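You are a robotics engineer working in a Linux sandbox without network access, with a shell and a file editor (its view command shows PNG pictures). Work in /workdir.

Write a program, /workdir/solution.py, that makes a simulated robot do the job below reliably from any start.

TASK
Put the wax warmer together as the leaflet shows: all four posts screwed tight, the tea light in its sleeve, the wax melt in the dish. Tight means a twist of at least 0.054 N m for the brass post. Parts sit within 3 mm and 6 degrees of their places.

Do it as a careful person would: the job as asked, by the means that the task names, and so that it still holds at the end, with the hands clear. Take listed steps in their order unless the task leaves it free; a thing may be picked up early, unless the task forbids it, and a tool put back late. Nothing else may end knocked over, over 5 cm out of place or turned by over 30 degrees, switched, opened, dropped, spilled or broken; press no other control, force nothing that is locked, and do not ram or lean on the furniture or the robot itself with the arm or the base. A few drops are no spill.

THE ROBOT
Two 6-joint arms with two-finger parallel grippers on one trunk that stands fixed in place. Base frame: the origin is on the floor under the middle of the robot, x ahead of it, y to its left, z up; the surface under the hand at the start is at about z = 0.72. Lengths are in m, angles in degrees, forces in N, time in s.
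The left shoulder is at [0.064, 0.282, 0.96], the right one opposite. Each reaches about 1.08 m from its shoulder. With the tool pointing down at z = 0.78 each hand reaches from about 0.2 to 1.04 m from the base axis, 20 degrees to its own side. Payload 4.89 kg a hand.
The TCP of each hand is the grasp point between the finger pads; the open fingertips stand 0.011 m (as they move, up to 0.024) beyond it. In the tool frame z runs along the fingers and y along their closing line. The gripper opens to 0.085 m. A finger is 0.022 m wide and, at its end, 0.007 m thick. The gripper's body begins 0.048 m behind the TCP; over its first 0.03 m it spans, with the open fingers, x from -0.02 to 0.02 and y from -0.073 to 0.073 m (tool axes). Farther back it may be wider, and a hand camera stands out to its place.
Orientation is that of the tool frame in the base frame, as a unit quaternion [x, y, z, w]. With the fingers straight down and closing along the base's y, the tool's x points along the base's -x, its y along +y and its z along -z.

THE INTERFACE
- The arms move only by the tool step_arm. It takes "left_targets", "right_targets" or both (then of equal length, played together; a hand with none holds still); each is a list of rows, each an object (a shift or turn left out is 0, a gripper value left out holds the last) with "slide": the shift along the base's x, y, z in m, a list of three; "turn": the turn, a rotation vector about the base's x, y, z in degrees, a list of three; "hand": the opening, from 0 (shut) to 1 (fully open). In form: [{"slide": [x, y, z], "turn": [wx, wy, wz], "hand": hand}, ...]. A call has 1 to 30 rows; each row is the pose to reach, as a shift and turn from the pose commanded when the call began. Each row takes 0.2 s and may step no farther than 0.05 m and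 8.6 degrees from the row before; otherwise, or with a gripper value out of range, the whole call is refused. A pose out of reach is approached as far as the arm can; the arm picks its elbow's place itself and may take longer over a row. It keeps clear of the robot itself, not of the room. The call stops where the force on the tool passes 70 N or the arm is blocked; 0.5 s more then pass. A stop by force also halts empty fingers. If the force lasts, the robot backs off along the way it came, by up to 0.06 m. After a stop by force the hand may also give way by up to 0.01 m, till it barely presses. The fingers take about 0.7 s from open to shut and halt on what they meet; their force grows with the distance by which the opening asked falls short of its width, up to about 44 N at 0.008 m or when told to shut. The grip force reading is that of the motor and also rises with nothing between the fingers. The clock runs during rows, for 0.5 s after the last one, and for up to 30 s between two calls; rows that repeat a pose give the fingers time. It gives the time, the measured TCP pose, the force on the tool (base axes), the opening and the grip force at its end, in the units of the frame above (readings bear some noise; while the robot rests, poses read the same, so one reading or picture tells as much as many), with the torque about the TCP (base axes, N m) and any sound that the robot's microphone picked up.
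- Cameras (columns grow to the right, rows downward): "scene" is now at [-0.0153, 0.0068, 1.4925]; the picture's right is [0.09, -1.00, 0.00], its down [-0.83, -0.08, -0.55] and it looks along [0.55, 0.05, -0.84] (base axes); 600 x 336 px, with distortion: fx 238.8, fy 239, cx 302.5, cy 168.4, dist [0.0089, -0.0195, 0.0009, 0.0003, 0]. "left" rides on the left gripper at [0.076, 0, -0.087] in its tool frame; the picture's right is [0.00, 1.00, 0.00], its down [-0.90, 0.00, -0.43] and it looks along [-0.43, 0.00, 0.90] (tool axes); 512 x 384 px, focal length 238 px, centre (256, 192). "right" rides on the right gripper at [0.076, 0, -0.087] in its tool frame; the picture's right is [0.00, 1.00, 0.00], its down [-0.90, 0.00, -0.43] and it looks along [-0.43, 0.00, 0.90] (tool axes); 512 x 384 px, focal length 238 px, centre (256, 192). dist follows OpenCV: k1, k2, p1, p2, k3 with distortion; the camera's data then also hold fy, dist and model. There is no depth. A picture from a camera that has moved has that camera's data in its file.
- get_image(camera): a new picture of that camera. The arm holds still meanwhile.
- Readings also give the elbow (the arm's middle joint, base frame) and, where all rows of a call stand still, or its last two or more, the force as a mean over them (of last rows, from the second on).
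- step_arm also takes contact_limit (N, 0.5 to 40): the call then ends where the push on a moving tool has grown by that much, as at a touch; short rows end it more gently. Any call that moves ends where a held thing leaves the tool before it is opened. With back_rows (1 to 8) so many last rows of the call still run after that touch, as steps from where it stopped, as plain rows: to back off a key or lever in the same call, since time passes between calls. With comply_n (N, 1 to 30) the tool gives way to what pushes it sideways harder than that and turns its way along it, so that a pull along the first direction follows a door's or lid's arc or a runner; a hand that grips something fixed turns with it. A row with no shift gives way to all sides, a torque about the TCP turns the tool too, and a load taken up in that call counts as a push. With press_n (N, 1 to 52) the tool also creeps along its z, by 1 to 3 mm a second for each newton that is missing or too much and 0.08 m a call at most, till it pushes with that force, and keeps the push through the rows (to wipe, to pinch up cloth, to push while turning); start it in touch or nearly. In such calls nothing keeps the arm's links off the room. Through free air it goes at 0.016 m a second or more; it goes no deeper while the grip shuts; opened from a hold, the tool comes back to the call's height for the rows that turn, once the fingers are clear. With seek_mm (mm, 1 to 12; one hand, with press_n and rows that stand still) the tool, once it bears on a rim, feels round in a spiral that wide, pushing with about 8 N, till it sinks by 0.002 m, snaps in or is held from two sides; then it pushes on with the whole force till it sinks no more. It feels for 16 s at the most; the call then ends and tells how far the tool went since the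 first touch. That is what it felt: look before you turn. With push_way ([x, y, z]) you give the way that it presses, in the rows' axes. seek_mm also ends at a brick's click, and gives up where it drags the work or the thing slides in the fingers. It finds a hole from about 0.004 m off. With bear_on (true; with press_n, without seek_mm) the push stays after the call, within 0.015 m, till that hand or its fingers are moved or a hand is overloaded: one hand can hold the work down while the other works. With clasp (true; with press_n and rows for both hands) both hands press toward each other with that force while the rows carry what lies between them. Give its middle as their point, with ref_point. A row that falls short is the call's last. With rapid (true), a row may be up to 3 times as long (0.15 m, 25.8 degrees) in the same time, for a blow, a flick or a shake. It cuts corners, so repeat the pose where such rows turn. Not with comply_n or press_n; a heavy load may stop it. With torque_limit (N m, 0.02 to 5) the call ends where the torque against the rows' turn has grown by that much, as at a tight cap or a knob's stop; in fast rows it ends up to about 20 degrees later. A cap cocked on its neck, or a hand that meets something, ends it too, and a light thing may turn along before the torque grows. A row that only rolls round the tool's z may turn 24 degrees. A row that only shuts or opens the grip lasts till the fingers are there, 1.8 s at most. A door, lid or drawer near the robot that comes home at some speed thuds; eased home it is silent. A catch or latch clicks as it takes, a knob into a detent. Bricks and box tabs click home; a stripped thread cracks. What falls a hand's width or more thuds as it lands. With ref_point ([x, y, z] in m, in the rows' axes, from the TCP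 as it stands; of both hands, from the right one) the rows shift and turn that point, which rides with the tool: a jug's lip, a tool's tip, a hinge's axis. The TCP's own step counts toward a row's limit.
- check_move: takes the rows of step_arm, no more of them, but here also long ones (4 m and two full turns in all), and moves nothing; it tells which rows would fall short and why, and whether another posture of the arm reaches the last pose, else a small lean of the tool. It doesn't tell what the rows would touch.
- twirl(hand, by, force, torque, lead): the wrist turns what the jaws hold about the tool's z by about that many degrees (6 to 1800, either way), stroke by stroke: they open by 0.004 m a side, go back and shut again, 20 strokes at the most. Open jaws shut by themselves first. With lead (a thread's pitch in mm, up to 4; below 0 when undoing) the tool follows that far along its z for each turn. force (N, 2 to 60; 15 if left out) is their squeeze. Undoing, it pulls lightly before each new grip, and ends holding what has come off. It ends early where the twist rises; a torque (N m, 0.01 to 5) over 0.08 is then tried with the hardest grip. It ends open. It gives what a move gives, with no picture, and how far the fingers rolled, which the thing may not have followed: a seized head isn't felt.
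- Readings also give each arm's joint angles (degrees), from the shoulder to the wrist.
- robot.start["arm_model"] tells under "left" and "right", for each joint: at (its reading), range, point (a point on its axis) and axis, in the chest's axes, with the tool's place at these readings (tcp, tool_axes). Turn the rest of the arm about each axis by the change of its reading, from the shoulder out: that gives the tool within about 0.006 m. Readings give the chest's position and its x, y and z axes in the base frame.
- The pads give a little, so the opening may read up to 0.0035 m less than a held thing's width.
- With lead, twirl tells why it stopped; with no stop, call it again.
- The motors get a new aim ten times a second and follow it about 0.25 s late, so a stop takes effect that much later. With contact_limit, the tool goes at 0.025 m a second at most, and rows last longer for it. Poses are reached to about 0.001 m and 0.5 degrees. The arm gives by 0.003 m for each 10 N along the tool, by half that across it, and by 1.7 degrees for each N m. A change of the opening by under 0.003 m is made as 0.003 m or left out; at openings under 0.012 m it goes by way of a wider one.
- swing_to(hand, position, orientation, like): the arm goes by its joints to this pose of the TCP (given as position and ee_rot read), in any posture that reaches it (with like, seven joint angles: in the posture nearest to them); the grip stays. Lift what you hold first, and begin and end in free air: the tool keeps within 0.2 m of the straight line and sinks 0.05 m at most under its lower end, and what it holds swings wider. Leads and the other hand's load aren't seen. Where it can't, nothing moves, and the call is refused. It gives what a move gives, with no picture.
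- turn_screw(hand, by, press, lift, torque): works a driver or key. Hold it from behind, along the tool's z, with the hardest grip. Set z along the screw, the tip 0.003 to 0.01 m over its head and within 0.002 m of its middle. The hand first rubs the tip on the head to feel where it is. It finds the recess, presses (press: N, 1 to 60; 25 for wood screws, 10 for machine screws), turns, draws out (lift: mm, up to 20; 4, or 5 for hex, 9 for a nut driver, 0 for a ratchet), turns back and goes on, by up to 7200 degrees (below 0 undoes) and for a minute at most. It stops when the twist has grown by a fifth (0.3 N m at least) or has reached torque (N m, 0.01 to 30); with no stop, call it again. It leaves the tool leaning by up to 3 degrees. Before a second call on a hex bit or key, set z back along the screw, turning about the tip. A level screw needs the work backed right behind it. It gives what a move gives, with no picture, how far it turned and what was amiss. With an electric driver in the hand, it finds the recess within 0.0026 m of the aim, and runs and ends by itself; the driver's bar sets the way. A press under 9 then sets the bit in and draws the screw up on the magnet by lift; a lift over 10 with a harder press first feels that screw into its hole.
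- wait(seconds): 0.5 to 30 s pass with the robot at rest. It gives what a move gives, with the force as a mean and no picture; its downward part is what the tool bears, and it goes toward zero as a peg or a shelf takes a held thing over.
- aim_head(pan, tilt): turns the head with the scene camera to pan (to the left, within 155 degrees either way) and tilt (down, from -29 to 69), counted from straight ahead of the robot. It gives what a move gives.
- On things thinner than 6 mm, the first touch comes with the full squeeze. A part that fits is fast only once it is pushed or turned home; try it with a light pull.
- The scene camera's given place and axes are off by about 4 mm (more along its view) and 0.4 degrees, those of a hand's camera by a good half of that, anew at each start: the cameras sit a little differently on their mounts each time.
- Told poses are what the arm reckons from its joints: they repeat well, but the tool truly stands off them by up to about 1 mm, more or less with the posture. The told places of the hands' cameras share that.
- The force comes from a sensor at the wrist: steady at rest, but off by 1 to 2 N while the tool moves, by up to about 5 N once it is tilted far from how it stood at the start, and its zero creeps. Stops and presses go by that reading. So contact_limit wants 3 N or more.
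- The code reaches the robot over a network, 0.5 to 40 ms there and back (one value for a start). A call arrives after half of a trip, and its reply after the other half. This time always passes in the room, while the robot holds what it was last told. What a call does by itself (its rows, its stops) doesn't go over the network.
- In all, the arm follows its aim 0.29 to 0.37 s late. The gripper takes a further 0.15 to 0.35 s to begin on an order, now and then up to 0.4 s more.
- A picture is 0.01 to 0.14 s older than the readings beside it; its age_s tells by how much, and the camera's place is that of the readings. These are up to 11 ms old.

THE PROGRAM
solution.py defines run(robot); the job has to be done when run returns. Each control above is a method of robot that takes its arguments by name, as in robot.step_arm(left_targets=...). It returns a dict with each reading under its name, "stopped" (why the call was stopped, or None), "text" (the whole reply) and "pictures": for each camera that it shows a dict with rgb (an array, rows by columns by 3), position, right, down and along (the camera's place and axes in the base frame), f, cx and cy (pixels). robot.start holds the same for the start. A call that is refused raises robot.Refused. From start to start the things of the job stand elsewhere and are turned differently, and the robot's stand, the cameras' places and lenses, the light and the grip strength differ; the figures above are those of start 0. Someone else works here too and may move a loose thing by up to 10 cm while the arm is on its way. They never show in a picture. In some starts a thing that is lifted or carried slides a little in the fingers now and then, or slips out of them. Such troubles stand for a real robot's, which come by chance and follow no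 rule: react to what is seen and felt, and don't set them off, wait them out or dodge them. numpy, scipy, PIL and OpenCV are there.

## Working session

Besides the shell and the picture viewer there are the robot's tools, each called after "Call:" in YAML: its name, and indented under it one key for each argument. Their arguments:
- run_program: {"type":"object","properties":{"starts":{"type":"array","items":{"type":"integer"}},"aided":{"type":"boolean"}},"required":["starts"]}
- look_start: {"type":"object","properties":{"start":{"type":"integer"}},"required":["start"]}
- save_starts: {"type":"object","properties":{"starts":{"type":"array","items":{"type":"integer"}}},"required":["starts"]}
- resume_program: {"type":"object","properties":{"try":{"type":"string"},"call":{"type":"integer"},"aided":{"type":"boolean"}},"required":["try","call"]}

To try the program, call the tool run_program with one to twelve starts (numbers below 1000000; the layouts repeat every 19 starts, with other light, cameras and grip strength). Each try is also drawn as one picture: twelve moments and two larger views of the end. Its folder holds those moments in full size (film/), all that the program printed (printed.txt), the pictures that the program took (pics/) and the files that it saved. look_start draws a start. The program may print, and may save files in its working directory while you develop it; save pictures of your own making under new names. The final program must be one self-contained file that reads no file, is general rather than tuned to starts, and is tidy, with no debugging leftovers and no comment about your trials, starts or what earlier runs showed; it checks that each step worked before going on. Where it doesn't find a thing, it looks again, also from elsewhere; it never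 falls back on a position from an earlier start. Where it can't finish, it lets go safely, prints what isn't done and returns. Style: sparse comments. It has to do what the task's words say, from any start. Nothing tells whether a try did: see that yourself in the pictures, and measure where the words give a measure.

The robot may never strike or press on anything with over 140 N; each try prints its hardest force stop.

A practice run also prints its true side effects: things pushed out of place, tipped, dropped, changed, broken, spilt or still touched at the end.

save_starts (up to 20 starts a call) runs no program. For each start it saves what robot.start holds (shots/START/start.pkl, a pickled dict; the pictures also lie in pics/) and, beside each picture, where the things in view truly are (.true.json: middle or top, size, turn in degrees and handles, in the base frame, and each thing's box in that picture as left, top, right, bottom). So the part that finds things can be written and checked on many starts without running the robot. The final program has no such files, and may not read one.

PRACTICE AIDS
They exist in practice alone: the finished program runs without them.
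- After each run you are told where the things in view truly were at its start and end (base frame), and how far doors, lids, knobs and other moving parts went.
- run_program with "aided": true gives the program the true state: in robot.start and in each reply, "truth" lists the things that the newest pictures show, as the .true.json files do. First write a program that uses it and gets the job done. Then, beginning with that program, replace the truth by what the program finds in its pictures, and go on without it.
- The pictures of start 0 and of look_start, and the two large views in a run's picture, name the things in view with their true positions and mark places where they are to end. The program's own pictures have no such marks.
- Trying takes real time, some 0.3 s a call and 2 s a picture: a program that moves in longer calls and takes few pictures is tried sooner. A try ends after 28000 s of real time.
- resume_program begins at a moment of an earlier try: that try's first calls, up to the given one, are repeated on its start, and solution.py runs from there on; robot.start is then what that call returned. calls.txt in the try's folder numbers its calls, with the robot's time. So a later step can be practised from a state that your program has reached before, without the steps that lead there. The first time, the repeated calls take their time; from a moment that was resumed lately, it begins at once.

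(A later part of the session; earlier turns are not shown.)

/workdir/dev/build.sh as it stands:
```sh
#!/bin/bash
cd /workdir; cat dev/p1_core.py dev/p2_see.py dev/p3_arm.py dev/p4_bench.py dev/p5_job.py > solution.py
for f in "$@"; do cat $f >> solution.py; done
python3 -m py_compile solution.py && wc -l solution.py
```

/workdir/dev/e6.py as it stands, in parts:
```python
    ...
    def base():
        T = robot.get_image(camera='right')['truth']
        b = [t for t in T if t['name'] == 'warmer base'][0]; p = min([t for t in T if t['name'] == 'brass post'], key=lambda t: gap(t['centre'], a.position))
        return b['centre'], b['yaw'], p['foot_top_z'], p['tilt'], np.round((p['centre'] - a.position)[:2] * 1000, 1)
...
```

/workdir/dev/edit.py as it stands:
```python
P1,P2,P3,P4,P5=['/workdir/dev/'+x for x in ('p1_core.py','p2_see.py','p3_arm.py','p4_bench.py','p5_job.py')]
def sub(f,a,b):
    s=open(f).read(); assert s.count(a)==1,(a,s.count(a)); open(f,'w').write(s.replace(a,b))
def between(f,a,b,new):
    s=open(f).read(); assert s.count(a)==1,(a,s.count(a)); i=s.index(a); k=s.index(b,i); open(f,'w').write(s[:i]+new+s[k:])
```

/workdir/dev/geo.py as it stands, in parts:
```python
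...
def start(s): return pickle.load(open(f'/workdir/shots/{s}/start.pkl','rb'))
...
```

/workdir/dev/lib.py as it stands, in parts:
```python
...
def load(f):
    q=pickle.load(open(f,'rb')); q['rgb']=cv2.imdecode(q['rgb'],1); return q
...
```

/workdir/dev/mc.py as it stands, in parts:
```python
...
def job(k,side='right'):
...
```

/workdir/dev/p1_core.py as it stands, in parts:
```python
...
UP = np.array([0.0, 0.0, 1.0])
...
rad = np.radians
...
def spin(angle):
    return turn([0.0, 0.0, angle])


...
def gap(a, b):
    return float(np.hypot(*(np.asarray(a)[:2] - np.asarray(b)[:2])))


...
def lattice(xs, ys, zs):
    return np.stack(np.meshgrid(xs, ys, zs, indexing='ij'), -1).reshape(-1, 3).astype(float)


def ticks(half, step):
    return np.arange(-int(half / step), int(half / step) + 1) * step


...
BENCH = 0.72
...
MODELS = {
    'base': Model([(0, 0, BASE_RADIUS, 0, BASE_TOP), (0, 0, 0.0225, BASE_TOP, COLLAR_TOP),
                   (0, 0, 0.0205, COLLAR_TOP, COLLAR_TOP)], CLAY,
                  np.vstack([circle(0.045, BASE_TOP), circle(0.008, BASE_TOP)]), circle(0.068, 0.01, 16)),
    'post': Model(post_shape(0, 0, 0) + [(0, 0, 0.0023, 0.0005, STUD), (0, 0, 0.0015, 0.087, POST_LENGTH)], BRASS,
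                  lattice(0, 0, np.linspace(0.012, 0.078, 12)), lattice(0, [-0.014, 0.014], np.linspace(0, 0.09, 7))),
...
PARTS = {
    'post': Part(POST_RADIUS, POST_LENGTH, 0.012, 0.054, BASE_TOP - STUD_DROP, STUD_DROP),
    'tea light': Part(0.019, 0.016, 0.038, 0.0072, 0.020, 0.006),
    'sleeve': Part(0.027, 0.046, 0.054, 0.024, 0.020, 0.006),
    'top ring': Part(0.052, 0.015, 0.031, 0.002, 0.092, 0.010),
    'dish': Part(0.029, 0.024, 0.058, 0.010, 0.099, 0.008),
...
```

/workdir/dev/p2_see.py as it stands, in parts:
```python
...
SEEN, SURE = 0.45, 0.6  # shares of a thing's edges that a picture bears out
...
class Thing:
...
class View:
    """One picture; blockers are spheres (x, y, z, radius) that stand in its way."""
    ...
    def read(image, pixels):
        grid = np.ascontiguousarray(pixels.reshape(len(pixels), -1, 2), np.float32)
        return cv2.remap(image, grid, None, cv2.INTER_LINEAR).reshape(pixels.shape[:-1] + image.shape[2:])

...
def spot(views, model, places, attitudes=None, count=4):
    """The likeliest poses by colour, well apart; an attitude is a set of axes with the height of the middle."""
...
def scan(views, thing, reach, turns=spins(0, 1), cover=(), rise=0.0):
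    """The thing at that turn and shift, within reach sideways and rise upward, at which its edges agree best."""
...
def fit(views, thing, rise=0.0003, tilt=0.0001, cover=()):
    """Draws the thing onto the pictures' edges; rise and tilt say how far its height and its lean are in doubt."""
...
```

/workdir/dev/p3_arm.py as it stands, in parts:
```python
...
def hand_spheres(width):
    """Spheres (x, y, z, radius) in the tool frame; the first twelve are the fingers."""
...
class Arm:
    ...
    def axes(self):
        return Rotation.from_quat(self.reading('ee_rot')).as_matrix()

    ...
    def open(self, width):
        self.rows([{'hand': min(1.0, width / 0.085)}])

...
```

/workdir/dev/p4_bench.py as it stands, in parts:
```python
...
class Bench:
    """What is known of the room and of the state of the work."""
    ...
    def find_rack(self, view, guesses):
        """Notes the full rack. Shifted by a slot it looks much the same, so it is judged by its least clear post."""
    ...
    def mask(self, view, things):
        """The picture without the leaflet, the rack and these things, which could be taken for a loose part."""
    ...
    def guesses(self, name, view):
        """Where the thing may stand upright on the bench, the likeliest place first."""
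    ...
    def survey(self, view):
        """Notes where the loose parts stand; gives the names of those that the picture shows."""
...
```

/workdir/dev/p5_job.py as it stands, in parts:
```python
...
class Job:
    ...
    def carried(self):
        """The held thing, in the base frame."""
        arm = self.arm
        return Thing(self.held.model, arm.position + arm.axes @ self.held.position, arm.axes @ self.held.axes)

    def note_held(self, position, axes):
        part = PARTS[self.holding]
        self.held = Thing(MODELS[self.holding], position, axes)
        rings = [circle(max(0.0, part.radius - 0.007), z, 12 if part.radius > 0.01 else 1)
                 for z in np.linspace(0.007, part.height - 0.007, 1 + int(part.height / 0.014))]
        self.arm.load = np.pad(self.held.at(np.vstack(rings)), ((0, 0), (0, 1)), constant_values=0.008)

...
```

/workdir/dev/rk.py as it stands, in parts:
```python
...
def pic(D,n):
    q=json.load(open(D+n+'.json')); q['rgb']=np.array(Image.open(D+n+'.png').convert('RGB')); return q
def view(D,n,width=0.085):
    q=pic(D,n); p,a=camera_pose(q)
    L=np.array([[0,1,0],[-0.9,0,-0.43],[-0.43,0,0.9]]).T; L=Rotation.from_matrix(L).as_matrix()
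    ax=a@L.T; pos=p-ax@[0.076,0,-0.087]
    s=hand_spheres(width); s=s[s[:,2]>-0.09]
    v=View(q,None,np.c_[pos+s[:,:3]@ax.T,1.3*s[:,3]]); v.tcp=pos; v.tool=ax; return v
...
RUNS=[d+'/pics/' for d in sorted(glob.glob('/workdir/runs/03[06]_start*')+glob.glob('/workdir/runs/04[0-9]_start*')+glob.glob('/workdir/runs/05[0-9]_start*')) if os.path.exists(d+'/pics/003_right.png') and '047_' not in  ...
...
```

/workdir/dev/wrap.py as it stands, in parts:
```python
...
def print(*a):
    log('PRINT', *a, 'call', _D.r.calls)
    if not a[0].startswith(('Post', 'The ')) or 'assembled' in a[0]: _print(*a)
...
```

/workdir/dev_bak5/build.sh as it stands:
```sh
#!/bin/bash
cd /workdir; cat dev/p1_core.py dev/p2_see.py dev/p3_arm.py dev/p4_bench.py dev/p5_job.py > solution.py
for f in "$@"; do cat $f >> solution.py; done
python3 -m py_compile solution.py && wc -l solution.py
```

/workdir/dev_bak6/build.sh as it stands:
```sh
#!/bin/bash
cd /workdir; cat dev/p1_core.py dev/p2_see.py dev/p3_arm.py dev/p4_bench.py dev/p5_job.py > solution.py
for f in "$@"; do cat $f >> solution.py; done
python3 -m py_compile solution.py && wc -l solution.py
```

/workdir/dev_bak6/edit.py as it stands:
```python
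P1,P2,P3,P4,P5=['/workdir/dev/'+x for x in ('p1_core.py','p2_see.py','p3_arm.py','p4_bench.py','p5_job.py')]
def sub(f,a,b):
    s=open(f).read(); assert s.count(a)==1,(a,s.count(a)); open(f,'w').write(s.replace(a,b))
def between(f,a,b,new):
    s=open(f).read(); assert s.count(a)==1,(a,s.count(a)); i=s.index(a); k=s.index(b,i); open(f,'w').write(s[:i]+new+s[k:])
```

```bash
cd /workdir; cat > dev/hr.py <<'EOF'
exec(open('/workdir/dev/mc.py').read().split("if __name__")[0])
np.set_printoptions(precision=2,suppress=True,linewidth=200)
def one(f):
    q=pickle.load(open(f,'rb')); j=q['job']; n=j['holding']
    if n in (None,'post'): return None
    s=q['state']; p=np.array(s['right_position']); ax=Rotation.from_quat(s['right_ee_rot']).as_matrix(); q['rgb']=cv2.imdecode(q['rgb'],1)
    sp=hand_spheres(s['right_gripper_width']); sp=sp[sp[:,2]>-0.09]
    v=View(q,(p+ax@q['lens'][0],ax@q['lens'][1]),np.c_[p+sp[:,:3]@ax.T,1.3*sp[:,3]])
    B=Thing(MODELS[n],p+ax@j['held'][0],ax@j['held'][1])
    turns=rad(ticks(14,2))[:,None]*(UP if n=='top ring' else ax[:,1])
    F=fit([v],scan([v],B,0.008,turns,rise=0.016),0.003,0.03); G=fit([v],B,0.001,0.01)
    d=lambda t:[*(t.position-B.position)@ax*1000,*np.degrees(Rotation.from_matrix(t.axes@B.axes.T).as_rotvec())@ax,t.support]
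    return n,f[14:],d(F),d(G)
from multiprocessing import Pool
res=[r for r in Pool(2).map(one,sorted(glob.glob('/workdir/runs/04[2-6]_start*/*fit_part_place.pkl'))) if r]
for n in list(PARTS)[1:]:
    for k,nm in ((2,'scan'),(3,'near')):
        A=np.array([r[k] for r in res if r[0]==n]); print(n,nm,len(A),'med',np.median(A,0),'p90 abs',np.quantile(np.abs(A[:,:6]),0.9,axis=0),'max',np.abs(A[:,:6]).max(0),'minsup %.2f'%A[:,6].min())
EOF
python3 dev/hr.py
```

```text
tea light scan 19 med [ 0.16  0.01 -0.2   0.03  0.98  0.01  0.77] p90 abs [0.61 0.27 1.64 0.44 1.74 0.59] max [0.83 0.29 4.25 0.91 1.88 1.32] minsup 0.63
tea light near 19 med [-0.1  -0.01 -0.04  0.03  0.32  0.01  0.74] p90 abs [0.84 0.25 0.72 0.17 0.63 0.77] max [2.31 0.26 1.31 0.28 0.66 1.8 ] minsup 0.12
sleeve scan 19 med [ 0.54  0.04 -0.53 -0.08  0.04 -0.    0.78] p90 abs [0.82 0.22 0.73 0.29 0.24 0.06] max [1.01 0.34 6.39 0.33 0.33 0.08] minsup 0.68
sleeve near 19 med [ 0.49  0.03 -0.49 -0.05 -0.01  0.01  0.77] p90 abs [0.8  0.22 0.67 0.21 0.23 0.39] max [0.96 0.34 0.75 0.26 0.58 0.61] minsup 0.36
top ring scan 19 med [ 0.22 -0.06 -0.47  0.02  0.12 -0.09  0.71] p90 abs [0.96 0.25 1.58 0.35 0.44 1.4 ] max [ 1.47  2.01 16.15  2.49  0.7   3.77] minsup 0.39
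top ring near 19 med [ 0.24 -0.02 -0.46  0.02  0.1  -0.08  0.71] p90 abs [0.86 0.27 0.86 0.22 0.33 0.8 ] max [0.96 0.39 1.19 0.29 0.39 1.36] minsup 0.19
dish scan 19 med [-0.02  0.01 -0.19  0.08 -0.    0.01  0.75] p90 abs [0.34 0.25 0.55 0.59 0.4  0.14] max [0.39 0.4  0.72 1.15 0.51 0.79] minsup 0.69
dish near 19 med [-0.02  0.02 -0.15  0.04  0.    0.03  0.75] p90 abs [0.38 0.23 0.4  0.33 0.26 0.54] max [0.41 0.41 0.59 0.6  0.34 0.82] minsup 0.69
wax melt scan 19 med [-0.64 -0.05  1.72 -0.05  1.24 -0.17  0.5 ] p90 abs [ 2.05  0.84  3.19  1.26 15.23  3.17] max [ 2.53  1.22  4.12  1.88 15.42  7.61] minsup 0.36
wax melt near 19 med [-0.58 -0.05  0.85 -0.01  0.2   0.04  0.46] p90 abs [1.02 0.44 1.05 0.11 0.28 0.62] max [1.25 0.47 1.41 0.14 0.36 0.76] minsup 0.38
```

```bash
cd /workdir; cat > /tmp/ed.py <<'EOF'
exec(open('/workdir/dev/edit.py').read())
between(P5,"""        arm, believed = self.arm, self.carried()
        turns = rad""","""            self.note_held((found""","""        arm, believed, ring = self.arm, self.carried(), self.holding == 'top ring'
        turns = rad(ticks(14, 2))[:, None] * (UP if ring else arm.axes[:, 1])
        found = fit([view], scan([view], believed, 0.008, turns, rise=0.016), 0.003, 0.03)
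        gain = found.support - fit([view], believed, 0.001, 0.01).support
        if found.support > SURE and gain > (-0.03 if ring else 0.15):  # the ring's holes show even a small slide
""")
EOF
python3 /tmp/ed.py; dev/build.sh; cat > dev/rk3.py <<'EOF'
exec(open('/workdir/dev/rk.py').read().split("def one(D)")[0])
LF={k:job(k).bench for k in range(19)}
def one(D):
    k=int(re.search(r'start(\d+)',D).group(1))%19; v=view(D,'003_right'); first=View(pic(D,'000_scene')); b=Bench(); T=LF[k]
    places = lattice(np.arange(0.45, 0.95, 0.005), np.arange(-0.1, 0.5, 0.005), BENCH)
    b.find_rack(v,spot([first,v],MODELS['rack'],places,count=3))
    sheet = MODELS['leaflet']
    behind = lattice(np.arange(0.02, 0.12, 0.003), np.arange(-0.32, -0.06, 0.003), 0)
    behind += b.rack.position + sheet.face.mean(0) * [1, 1, 0]
    turns = [(spin(angle), sheet.face.mean(0)[2]) for angle in rad(ticks(8, 1))]
    b.leaflet=l=spot([first, v], sheet, behind, turns, 1)[0]
    n=sorted(int(f[-13:-10]) for f in glob.glob(D+'*_right.png')); o=view(D,'%03d_right'%n[2]); b.survey(o)
    G=b.guesses('base',b.mask(o,[]))
    bad=[x for x in b.loose if gap(b.loose[x].position,T.loose[x].position)>0.012]; miss=[x for x in T.loose if x not in b.loose]
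    eb=gap(G[0].position,T.base.position)*1000 if G else 999
    if bad or miss or eb>12: print(D[14:-6],k,'wrong',bad,'missing',miss,'base',round(eb))
    return [*(l.position-T.leaflet.position)[:2]*1000,np.degrees(l.yaw-T.leaflet.yaw),l.support,G[0].support if G else 0,G[1].support if len(G)>1 else 0]
from multiprocessing import Pool
A=np.array(Pool(2).map(one,RUNS)); print(len(A),A.min(0),A.max(0),'base margin',(A[:,4]-A[:,5]).min())
EOF
time python3 dev/rk3.py
```

```text
1546 solution.py
036_start22 3 wrong [] missing ['wax melt'] base 3
048_start210 1 wrong [] missing ['sleeve'] base 1
030_start58 1 wrong [] missing ['sleeve'] base 1
81 [-6.38 -5.25 -2.    0.35  0.43  0.05] [8.01 6.72 1.   0.51 0.74 0.14] base margin 0.3503528230935151
real	2m23.501s
user	4m14.911s
sys	0m9.150s
```

```bash
cd /workdir; cp solution.py dev/final_v2.py; awk 'length>120' solution.py | wc -l; grep -c "pickle\|truth" solution.py
```

```text
0
0
```

Call:
run_program:
  starts: [238,239,240,241,242,243,244,245,246]

```text
start 238: the program ran to its end; ended at 877 s after 446 calls; force stops 0; side effects: none; picture: runs/050_start238/film.png
truly, at the start (base frame, m): warmer base middle [0.555, -0.08, 0.733], turned 156.0 degrees; tea light middle [0.515, 0.132, 0.728], turned 171.0 degrees; amber glass sleeve middle [0.508, 0.245, 0.743], turned 70.0 degrees; top ring middle [0.713, -0.084, 0.727], turned -3.0 degrees; melt dish middle [0.652, 0.06, 0.732], turned -76.0 degrees; wax melt middle [0.662, -0.253, 0.73], turned 26.0 degrees; brass post middle [0.74, 0.287, 0.769], turned -90.0 degrees; brass post middle [0.74, 0.239, 0.769], turned -90.0 degrees; brass post middle [0.74, 0.191, 0.769], turned -90.0 degrees; brass post middle [0.74, 0.143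, 0.769], turned -90.0 degrees; wax warmer leaflet middle [0.896, 0.015, 0.848], turned -90.0 degrees; wax melt box middle [0.525, -0.385, 0.736], turned -88.0 degrees; lid middle [0.68, 0.653, 0.929], turned -90.0 degrees; knobbed pot lid middle [0.63, 0.6, 1.286], turned -15.0 degrees; pigment jar middle [0.68, 0.653, 0.884], turned -90.0 degrees
truly, at the end (base frame, m): warmer base middle [0.556, -0.077, 0.733], turned 155.0 degrees; tea light middle [0.556, -0.077, 0.748], turned -174.0 degrees; amber glass sleeve middle [0.557, -0.077, 0.763], turned 106.0 degrees; top ring middle [0.557, -0.076, 0.82], turned -25.0 degrees; melt dish middle [0.557, -0.075, 0.831], turned -108.0 degrees; wax melt middle [0.557, -0.075, 0.843], turned -4.0 degrees; brass post middle [0.519, -0.09, 0.778], turned -99.0 degrees; brass post middle [0.543, -0.039, 0.778], turned -135.0 degrees; brass post middle [0.57, -0.114, 0.778], turned -95.0 degrees; brass post middle [0.594, -0.063, 0.778], turned -112.0 degrees; wax warmer leaflet middle [0.896, 0.015, 0.848], turned -90.0 degrees; wax melt box middle [0.525, -0.385, 0.736], turned -88.0 degrees
Post 1 is tight: it bore 0.092 N m.
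Post 2 is tight: it bore 0.092 N m.
Post 3 is tight: it bore 0.092 N m.
Post 4 is tight: it bore 0.092 N m.
The tea light is in its place, 1.9 mm off.
The sleeve is in its place, 0.6 mm off.
The top ring is in its place, 0.9 mm off.
The dish is in its place, 0.5 mm off.
The wax melt is in its place, 0.7 mm off.
The wax warmer is assembled.

start 239: the program ran to its end; ended at 953 s after 492 calls; force stops 0; side effects: none; picture: runs/050_start239/film.png
truly, at the start (base frame, m): warmer base middle [0.546, 0.136, 0.733], turned -110.0 degrees; tea light middle [0.713, 0.393, 0.728], turned -89.0 degrees; amber glass sleeve middle [0.515, 0.344, 0.743], turned -94.0 degrees; top ring middle [0.568, -0.02, 0.727], turned -86.0 degrees; melt dish middle [0.428, -0.147, 0.732], turned -114.0 degrees; wax melt middle [0.412, -0.06, 0.73], turned 147.0 degrees; brass post middle [0.64, 0.387, 0.769], turned -90.0 degrees; brass post middle [0.64, 0.339, 0.769], turned -90.0 degrees; brass post middle [0.64, 0.291, 0.769], turned -90.0 degrees; brass post middle [0.64, 0.243, 0.769], turned -90.0 degrees; wax warmer leaflet middle [0.792, 0.144, 0.848], turned -88.0 degrees; pigment jar middle [0.58, 0.753, 0.884], turned -90.0 degrees; knobbed pot lid middle [0.53, 0.7, 1.286], turned -15.0 degrees; brown apron middle [0.33, 0.779, 0.74], its own corners [[0.311, 1.011, 0.435], [0.324, 0.545, 0.435], [0.349, 0.529, 0.494], [0.346, 1.036, 0.491]], 7% lying open; wax melt box middle [0.425, -0.285, 0.736], turned -88.0 degrees
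truly, at the end (base frame, m): warmer base middle [0.545, 0.137, 0.733], turned -112.0 degrees; tea light middle [0.545, 0.138, 0.748], turned -94.0 degrees; amber glass sleeve middle [0.545, 0.137, 0.763], turned -56.0 degrees; top ring middle [0.545, 0.137, 0.82], turned -112.0 degrees; melt dish middle [0.545, 0.138, 0.831], turned -97.0 degrees; wax melt middle [0.546, 0.138, 0.843], turned -175.0 degrees; brass post middle [0.508, 0.122, 0.778], turned -107.0 degrees; brass post middle [0.529, 0.174, 0.778], turned -132.0 degrees; brass post middle [0.56, 0.1, 0.778], turned -112.0 degrees; brass post middle [0.582, 0.152, 0.778], turned -107.0 degrees; wax warmer leaflet middle [0.793, 0.139, 0.848], turned -88.0 degrees
Post 1 is tight: it bore 0.092 N m.
Post 2 is tight: it bore 0.092 N m.
Post 3 is tight: it bore 0.092 N m.
Post 4 is tight: it bore 0.065 N m.
The tea light is in its place, 1.3 mm off.
The sleeve is in its place, 0.5 mm off.
The top ring is in its place, 0.8 mm off.
The dish is in its place, 0.3 mm off.
The wax melt is in its place, 0.7 mm off.
The wax warmer is assembled.

start 240: the program ran to its end; ended at 939 s after 499 calls; force stops 0; side effects: none; picture: runs/050_start240/film.png
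truly, at the start (base frame, m): warmer base middle [0.541, 0.186, 0.733], turned 104.0 degrees; tea light middle [0.605, -0.002, 0.728], turned 127.0 degrees; amber glass sleeve middle [0.433, 0.305, 0.743], turned 11.0 degrees; top ring middle [0.556, -0.169, 0.727], turned -117.0 degrees; melt dish middle [0.474, -0.006, 0.732], turned 32.0 degrees; wax melt middle [0.372, -0.095, 0.73], turned 7.0 degrees; brass post middle [0.64, 0.387, 0.769], turned -90.0 degrees; brass post middle [0.64, 0.339, 0.769], turned -90.0 degrees; brass post middle [0.64, 0.291, 0.769], turned -90.0 degrees; brass post middle [0.64, 0.243, 0.769], turned -90.0 degrees; wax warmer leaflet middle [0.787, 0.052, 0.848], turned -94.0 degrees; knobbed pot lid middle [0.53, 0.7, 1.286], turned -15.0 degrees; pigment jar middle [0.58, 0.753, 0.884], turned -90.0 degrees
truly, at the end (base frame, m): warmer base middle [0.539, 0.185, 0.733], turned 104.0 degrees; tea light middle [0.539, 0.185, 0.748], turned 116.0 degrees; amber glass sleeve middle [0.539, 0.185, 0.763], turned -4.0 degrees; top ring middle [0.539, 0.185, 0.82], turned -76.0 degrees; melt dish middle [0.539, 0.185, 0.831], turned 89.0 degrees; wax melt middle [0.539, 0.185, 0.843], turned -4.0 degrees; brass post middle [0.56, 0.219, 0.778], turned -121.0 degrees; brass post middle [0.518, 0.151, 0.778], turned -99.0 degrees; brass post middle [0.505, 0.206, 0.778], turned -136.0 degrees; wax warmer leaflet middle [0.787, 0.052, 0.848], turned -94.0 degrees
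Post 1 is tight: it bore 0.092 N m.
Post 2 is tight: it bore 0.092 N m.
Trouble: the post met something over its seat.
Post 3 is tight: it bore 0.092 N m.
Post 4 is tight: it bore 0.092 N m.
The tea light is in its place, 1.2 mm off.
The sleeve is in its place, 1.0 mm off.
The top ring is in its place, 0.7 mm off.
Trouble: stopped in row 6 (right hand): the held thing left the tool; the commanded pose is now the measured one.
The dish is in its place, 0.5 mm off.
The wax melt is in its place, 0.5 mm off.
The wax warmer is assembled.

start 241: the program ran to its end; ended at 835 s after 444 calls; force stops 0; side effects: none; picture: runs/050_start241/film.png
truly, at the start (base frame, m): warmer base middle [0.542, 0.106, 0.733], turned 93.0 degrees; tea light middle [0.475, -0.044, 0.728], turned -161.0 degrees; amber glass sleeve middle [0.57, 0.271, 0.743], turned -172.0 degrees; top ring middle [0.647, -0.04, 0.727], turned -91.0 degrees; melt dish middle [0.449, -0.194, 0.732], turned 89.0 degrees; wax melt middle [0.576, -0.18, 0.73], turned -81.0 degrees; brass post middle [0.69, 0.337, 0.769], turned -90.0 degrees; brass post middle [0.69, 0.289, 0.769], turned -90.0 degrees; brass post middle [0.69, 0.241, 0.769], turned -90.0 degrees; brass post middle [0.69, 0.193, 0.769], turned -90.0 degrees; wax melt box middle [0.475, -0.335, 0.736], turned -88.0 degrees; wax warmer leaflet middle [0.844, 0.044, 0.848], turned -88.0 degrees; address label middle [0.668, -0.415, 0.795], turned -90.0 degrees; cedar candle tin middle [0.56, -0.41, 0.741], turned -90.0 degrees; label feeder middle [0.706, -0.415, 0.757], turned -90.0 degrees; knobbed pot lid middle [0.58, 0.65, 1.286], turned -15.0 degrees
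truly, at the end (base frame, m): warmer base middle [0.543, 0.107, 0.733], turned 93.0 degrees; tea light middle [0.542, 0.107, 0.748], turned 174.0 degrees; amber glass sleeve middle [0.543, 0.107, 0.763], turned 161.0 degrees; top ring middle [0.543, 0.107, 0.82], turned -87.0 degrees; melt dish middle [0.543, 0.107, 0.831], turned 82.0 degrees; wax melt middle [0.544, 0.108, 0.843], turned -88.0 degrees; brass post middle [0.57, 0.137, 0.778], turned 113.0 degrees; brass post middle [0.516, 0.077, 0.778], turned -107.0 degrees; brass post middle [0.513, 0.134, 0.778], turned -127.0 degrees; brass post middle [0.573, 0.08, 0.778], turned -112.0 degrees; wax warmer leaflet middle [0.844, 0.044, 0.848], turned -88.0 degrees
Post 1 is tight: it bore 0.092 N m.
Post 2 is tight: it bore 0.092 N m.
Post 3 is tight: it bore 0.092 N m.
Post 4 is tight: it bore 0.092 N m.
The tea light is in its place, 0.9 mm off.
The sleeve is in its place, 0.5 mm off.
The top ring is in its place, 0.6 mm off.
The dish is in its place, 0.2 mm off.
The wax melt is in its place, 0.3 mm off.
The wax warmer is assembled.

start 242: the program ran to its end; ended at 848 s after 451 calls; force stops 0; side effects: none; picture: runs/050_start242/film.png
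truly, at the start (base frame, m): warmer base middle [0.398, 0.077, 0.733], turned -70.0 degrees; tea light middle [0.676, 0.255, 0.728], turned -127.0 degrees; amber glass sleeve middle [0.48, 0.231, 0.743], turned 174.0 degrees; top ring middle [0.441, -0.257, 0.727], turned -162.0 degrees; melt dish middle [0.54, -0.141, 0.732], turned 170.0 degrees; wax melt middle [0.411, -0.148, 0.73], turned -49.0 degrees; brass post middle [0.59, 0.287, 0.769], turned -90.0 degrees; brass post middle [0.59, 0.239, 0.769], turned -90.0 degrees; brass post middle [0.59, 0.191, 0.769], turned -90.0 degrees; brass post middle [0.59, 0.143, 0.769], turned -90.0 degrees; wax warmer leaflet middle [0.731, -0.022, 0.848], turned -95.0 degrees; address label middle [0.568, -0.465, 0.795], turned -90.0 degrees; pigment jar middle [0.53, 0.653, 0.884], turned -90.0 degrees; label feeder middle [0.606, -0.465, 0.757], turned -90.0 degrees; wax melt box middle [0.375, -0.385, 0.736], turned -88.0 degrees; cedar candle tin middle [0.46, -0.46, 0.741], turned -90.0 degrees
truly, at the end (base frame, m): warmer base middle [0.4, 0.078, 0.733], turned -70.0 degrees; tea light middle [0.399, 0.078, 0.748], turned -177.0 degrees; amber glass sleeve middle [0.399, 0.078, 0.763], turned 164.0 degrees; top ring middle [0.4, 0.078, 0.82], turned -161.0 degrees; melt dish middle [0.4, 0.078, 0.831], turned 174.0 degrees; wax melt middle [0.4, 0.078, 0.843], turned -50.0 degrees; brass post middle [0.364, 0.095, 0.778], turned -145.0 degrees; brass post middle [0.417, 0.114, 0.778], turned 180.0 degrees; brass post middle [0.382, 0.042, 0.778], turned -140.0 degrees; wax warmer leaflet middle [0.731, -0.022, 0.848], turned -95.0 degrees
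Post 1 is tight: it bore 0.092 N m.
Post 2 is tight: it bore 0.092 N m.
Post 3 is tight: it bore 0.092 N m.
Post 4 is tight: it bore 0.092 N m.
The tea light is in its place, 1.1 mm off.
The sleeve is in its place, 0.8 mm off.
The top ring is in its place, 0.5 mm off.
The dish is in its place, 0.3 mm off.
The wax melt is in its place, 0.2 mm off.
The wax warmer is assembled.

start 243: the program ran to its end; ended at 869 s after 449 calls; force stops 0; side effects: none; picture: runs/050_start243/film.png
truly, at the start (base frame, m): warmer base middle [0.451, -0.006, 0.733], turned 104.0 degrees; tea light middle [0.666, 0.099, 0.728], turned 20.0 degrees; amber glass sleeve middle [0.565, 0.164, 0.743], turned -128.0 degrees; top ring middle [0.64, -0.095, 0.727], turned 117.0 degrees; melt dish middle [0.57, -0.222, 0.732], turned -128.0 degrees; wax melt middle [0.587, 0.049, 0.73], turned -28.0 degrees; brass post middle [0.69, 0.337, 0.769], turned -90.0 degrees; brass post middle [0.69, 0.289, 0.769], turned -90.0 degrees; brass post middle [0.69, 0.241, 0.769], turned -90.0 degrees; brass post middle [0.69, 0.193, 0.769], turned -90.0 degrees; wax melt box middle [0.475, -0.335, 0.736], turned -88.0 degrees; address label middle [0.668, -0.415, 0.795], turned -90.0 degrees; cedar candle tin middle [0.56, -0.41, 0.741], turned -90.0 degrees; lid middle [0.63, 0.703, 0.929], turned -90.0 degrees; label feeder middle [0.706, -0.415, 0.757], turned -90.0 degrees; pigment jar middle [0.63, 0.703, 0.884], turned -90.0 degrees
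truly, at the end (base frame, m): warmer base middle [0.452, -0.006, 0.733], turned 102.0 degrees; tea light middle [0.452, -0.006, 0.748], turned 2.0 degrees; amber glass sleeve middle [0.453, -0.006, 0.763], turned -146.0 degrees; top ring middle [0.453, -0.005, 0.82], turned 102.0 degrees; melt dish middle [0.452, -0.005, 0.831], turned -122.0 degrees; wax melt middle [0.452, -0.005, 0.843], turned 13.0 degrees; brass post middle [0.419, 0.016, 0.778], turned -148.0 degrees; brass post middle [0.474, 0.028, 0.778], turned 172.0 degrees; brass post middle [0.43, -0.039, 0.778], turned -148.0 degrees; brass post middle [0.486, -0.028, 0.778], turned -113.0 degrees; wax melt box middle [0.475, -0.335, 0.736], turned -88.0 degrees; wax warmer leaflet middle [0.843, 0.097, 0.848], turned -90.0 degrees
Post 1 is tight: it bore 0.092 N m.
Post 2 is tight: it bore 0.092 N m.
Post 3 is tight: it bore 0.092 N m.
Post 4 is tight: it bore 0.092 N m.
The tea light is in its place, 1.5 mm off.
The sleeve is in its place, 0.9 mm off.
The top ring is in its place, 0.5 mm off.
The dish is in its place, 0.8 mm off.
The wax melt is in its place, 0.5 mm off.
The wax warmer is assembled.

start 244: the program ran to its end; ended at 877 s after 465 calls; force stops 0; side effects: none; picture: runs/050_start244/film.png
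truly, at the start (base frame, m): warmer base middle [0.655, 0.055, 0.733], turned -160.0 degrees; tea light middle [0.528, 0.096, 0.728], turned -176.0 degrees; amber glass sleeve middle [0.583, 0.222, 0.743], turned -4.0 degrees; top ring middle [0.645, -0.28, 0.727], turned -47.0 degrees; melt dish middle [0.478, -0.096, 0.732], turned 26.0 degrees; wax melt middle [0.527, -0.3, 0.73], turned -86.0 degrees; brass post middle [0.69, 0.287, 0.769], turned -90.0 degrees; brass post middle [0.69, 0.239, 0.769], turned -90.0 degrees; brass post middle [0.69, 0.191, 0.769], turned -90.0 degrees; brass post middle [0.69, 0.143, 0.769], turned -90.0 degrees; wax warmer leaflet middle [0.846, 0.015, 0.848], turned -90.0 degrees; knobbed pot lid middle [0.58, 0.6, 1.286], turned -15.0 degrees; lid middle [0.63, 0.653, 0.929], turned -90.0 degrees; address label middle [0.668, -0.465, 0.795], turned -90.0 degrees; wax melt box middle [0.475, -0.385, 0.736], turned -88.0 degrees; pigment jar middle [0.63, 0.653, 0.884], turned -90.0 degrees
truly, at the end (base frame, m): warmer base middle [0.657, 0.055, 0.733], turned -163.0 degrees; tea light middle [0.656, 0.055, 0.748], turned 171.0 degrees; amber glass sleeve middle [0.657, 0.055, 0.763], turned -17.0 degrees; top ring middle [0.657, 0.055, 0.82], turned -74.0 degrees; melt dish middle [0.658, 0.055, 0.831], turned 22.0 degrees; wax melt middle [0.658, 0.055, 0.843], turned -109.0 degrees; brass post middle [0.621, 0.074, 0.778], turned -143.0 degrees; brass post middle [0.676, 0.09, 0.778], turned 177.0 degrees; brass post middle [0.638, 0.02, 0.778], turned -139.0 degrees; brass post middle [0.692, 0.036, 0.778], turned -109.0 degrees; wax warmer leaflet middle [0.846, 0.015, 0.848], turned -90.0 degrees
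Post 1 is tight: it bore 0.092 N m.
Post 2 is tight: it bore 0.092 N m.
Post 3 is tight: it bore 0.092 N m.
Post 4 is tight: it bore 0.092 N m.
The tea light is in its place, 1.4 mm off.
The sleeve is in its place, 0.1 mm off.
The top ring is in its place, 0.6 mm off.
The dish is in its place, 0.6 mm off.
The wax melt is in its place, 0.7 mm off.
The wax warmer is assembled.

start 245: the program ran to its end; ended at 832 s after 465 calls; force stops 0; side effects: none; picture: runs/050_start245/film.png
truly, at the start (base frame, m): warmer base middle [0.515, 0.117, 0.733], turned 176.0 degrees; tea light middle [0.407, 0.29, 0.728], turned -151.0 degrees; amber glass sleeve middle [0.507, 0.328, 0.743], turned -162.0 degrees; top ring middle [0.542, -0.058, 0.727], turned -92.0 degrees; melt dish middle [0.427, -0.082, 0.732], turned 169.0 degrees; wax melt middle [0.355, -0.008, 0.73], turned -147.0 degrees; brass post middle [0.59, 0.387, 0.769], turned -90.0 degrees; brass post middle [0.59, 0.339, 0.769], turned -90.0 degrees; brass post middle [0.59, 0.291, 0.769], turned -90.0 degrees; brass post middle [0.59, 0.243, 0.769], turned -90.0 degrees; wax warmer leaflet middle [0.738, 0.104, 0.848], turned -91.0 degrees; address label middle [0.568, -0.365, 0.795], turned -90.0 degrees; label feeder middle [0.606, -0.365, 0.757], turned -90.0 degrees; lid middle [0.53, 0.753, 0.929], turned -90.0 degrees; cedar candle tin middle [0.46, -0.36, 0.741], turned -90.0 degrees; pigment jar middle [0.53, 0.753, 0.884], turned -90.0 degrees
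truly, at the end (base frame, m): warmer base middle [0.514, 0.119, 0.733], turned 175.0 degrees; tea light middle [0.513, 0.119, 0.748], turned 174.0 degrees; amber glass sleeve middle [0.513, 0.119, 0.763], turned 170.0 degrees; top ring middle [0.514, 0.12, 0.82], turned -95.0 degrees; melt dish middle [0.514, 0.12, 0.831], turned 148.0 degrees; wax melt middle [0.514, 0.12, 0.843], turned 179.0 degrees; brass post middle [0.483, 0.094, 0.778], turned -95.0 degrees; brass post middle [0.488, 0.15, 0.778], turned -115.0 degrees; brass post middle [0.54, 0.089, 0.778], turned -100.0 degrees; brass post middle [0.545, 0.145, 0.778], turned -106.0 degrees; wax warmer leaflet middle [0.738, 0.104, 0.848], turned -91.0 degrees
Post 1 is tight: it bore 0.092 N m.
Post 2 is tight: it bore 0.092 N m.
Post 3 is tight: it bore 0.092 N m.
Post 4 is tight: it bore 0.092 N m.
The tea light is in its place, 1.5 mm off.
The sleeve is in its place, 1.0 mm off.
The top ring is in its place, 0.8 mm off.
The dish is in its place, 0.7 mm off.
The wax melt is in its place, 0.4 mm off.
The wax warmer is assembled.

start 246: the program ran to its end; ended at 876 s after 488 calls; force stops 0; side effects: none; picture: runs/050_start246/film.png
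truly, at the start (base frame, m): warmer base middle [0.439, 0.128, 0.733], turned 169.0 degrees; tea light middle [0.378, 0.343, 0.728], turned 66.0 degrees; amber glass sleeve middle [0.683, 0.391, 0.743], turned -29.0 degrees; top ring middle [0.477, -0.095, 0.727], turned -75.0 degrees; melt dish middle [0.348, -0.037, 0.732], turned 167.0 degrees; wax melt middle [0.401, -0.202, 0.73], turned -88.0 degrees; brass post middle [0.59, 0.387, 0.769], turned -90.0 degrees; brass post middle [0.59, 0.339, 0.769], turned -90.0 degrees; brass post middle [0.59, 0.291, 0.769], turned -90.0 degrees; brass post middle [0.59, 0.243, 0.769], turned -90.0 degrees; wax warmer leaflet middle [0.744, 0.089, 0.848], turned -91.0 degrees; lid middle [0.53, 0.753, 0.929], turned -90.0 degrees; address label middle [0.568, -0.365, 0.795], turned -90.0 degrees; pigment jar middle [0.53, 0.753, 0.884], turned -90.0 degrees; wax melt box middle [0.375, -0.285, 0.736], turned -88.0 degrees; label feeder middle [0.606, -0.365, 0.757], turned -90.0 degrees
truly, at the end (base frame, m): warmer base middle [0.438, 0.129, 0.733], turned 171.0 degrees; tea light middle [0.438, 0.129, 0.748], turned 28.0 degrees; amber glass sleeve middle [0.439, 0.129, 0.763], turned -69.0 degrees; top ring middle [0.439, 0.128, 0.82], turned -99.0 degrees; melt dish middle [0.438, 0.128, 0.831], turned 129.0 degrees; wax melt middle [0.438, 0.128, 0.843], turned -87.0 degrees; brass post middle [0.406, 0.105, 0.778], turned -99.0 degrees; brass post middle [0.414, 0.161, 0.778], turned -119.0 degrees; brass post middle [0.462, 0.096, 0.778], turned -77.0 degrees; brass post middle [0.47, 0.152, 0.778], turned -104.0 degrees; wax warmer leaflet middle [0.744, 0.089, 0.848], turned -91.0 degrees
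Post 1 is tight: it bore 0.092 N m.
Post 2 is tight: it bore 0.092 N m.
Post 3 is tight: it bore 0.092 N m.
Post 4 is tight: it bore 0.092 N m.
The tea light is in its place, 1.4 mm off.
The sleeve is in its place, 0.5 mm off.
The top ring is in its place, 0.9 mm off.
The dish is in its place, 0.5 mm off.
The wax melt is in its place, 0.4 mm off.
The wax warmer is assembled.
```

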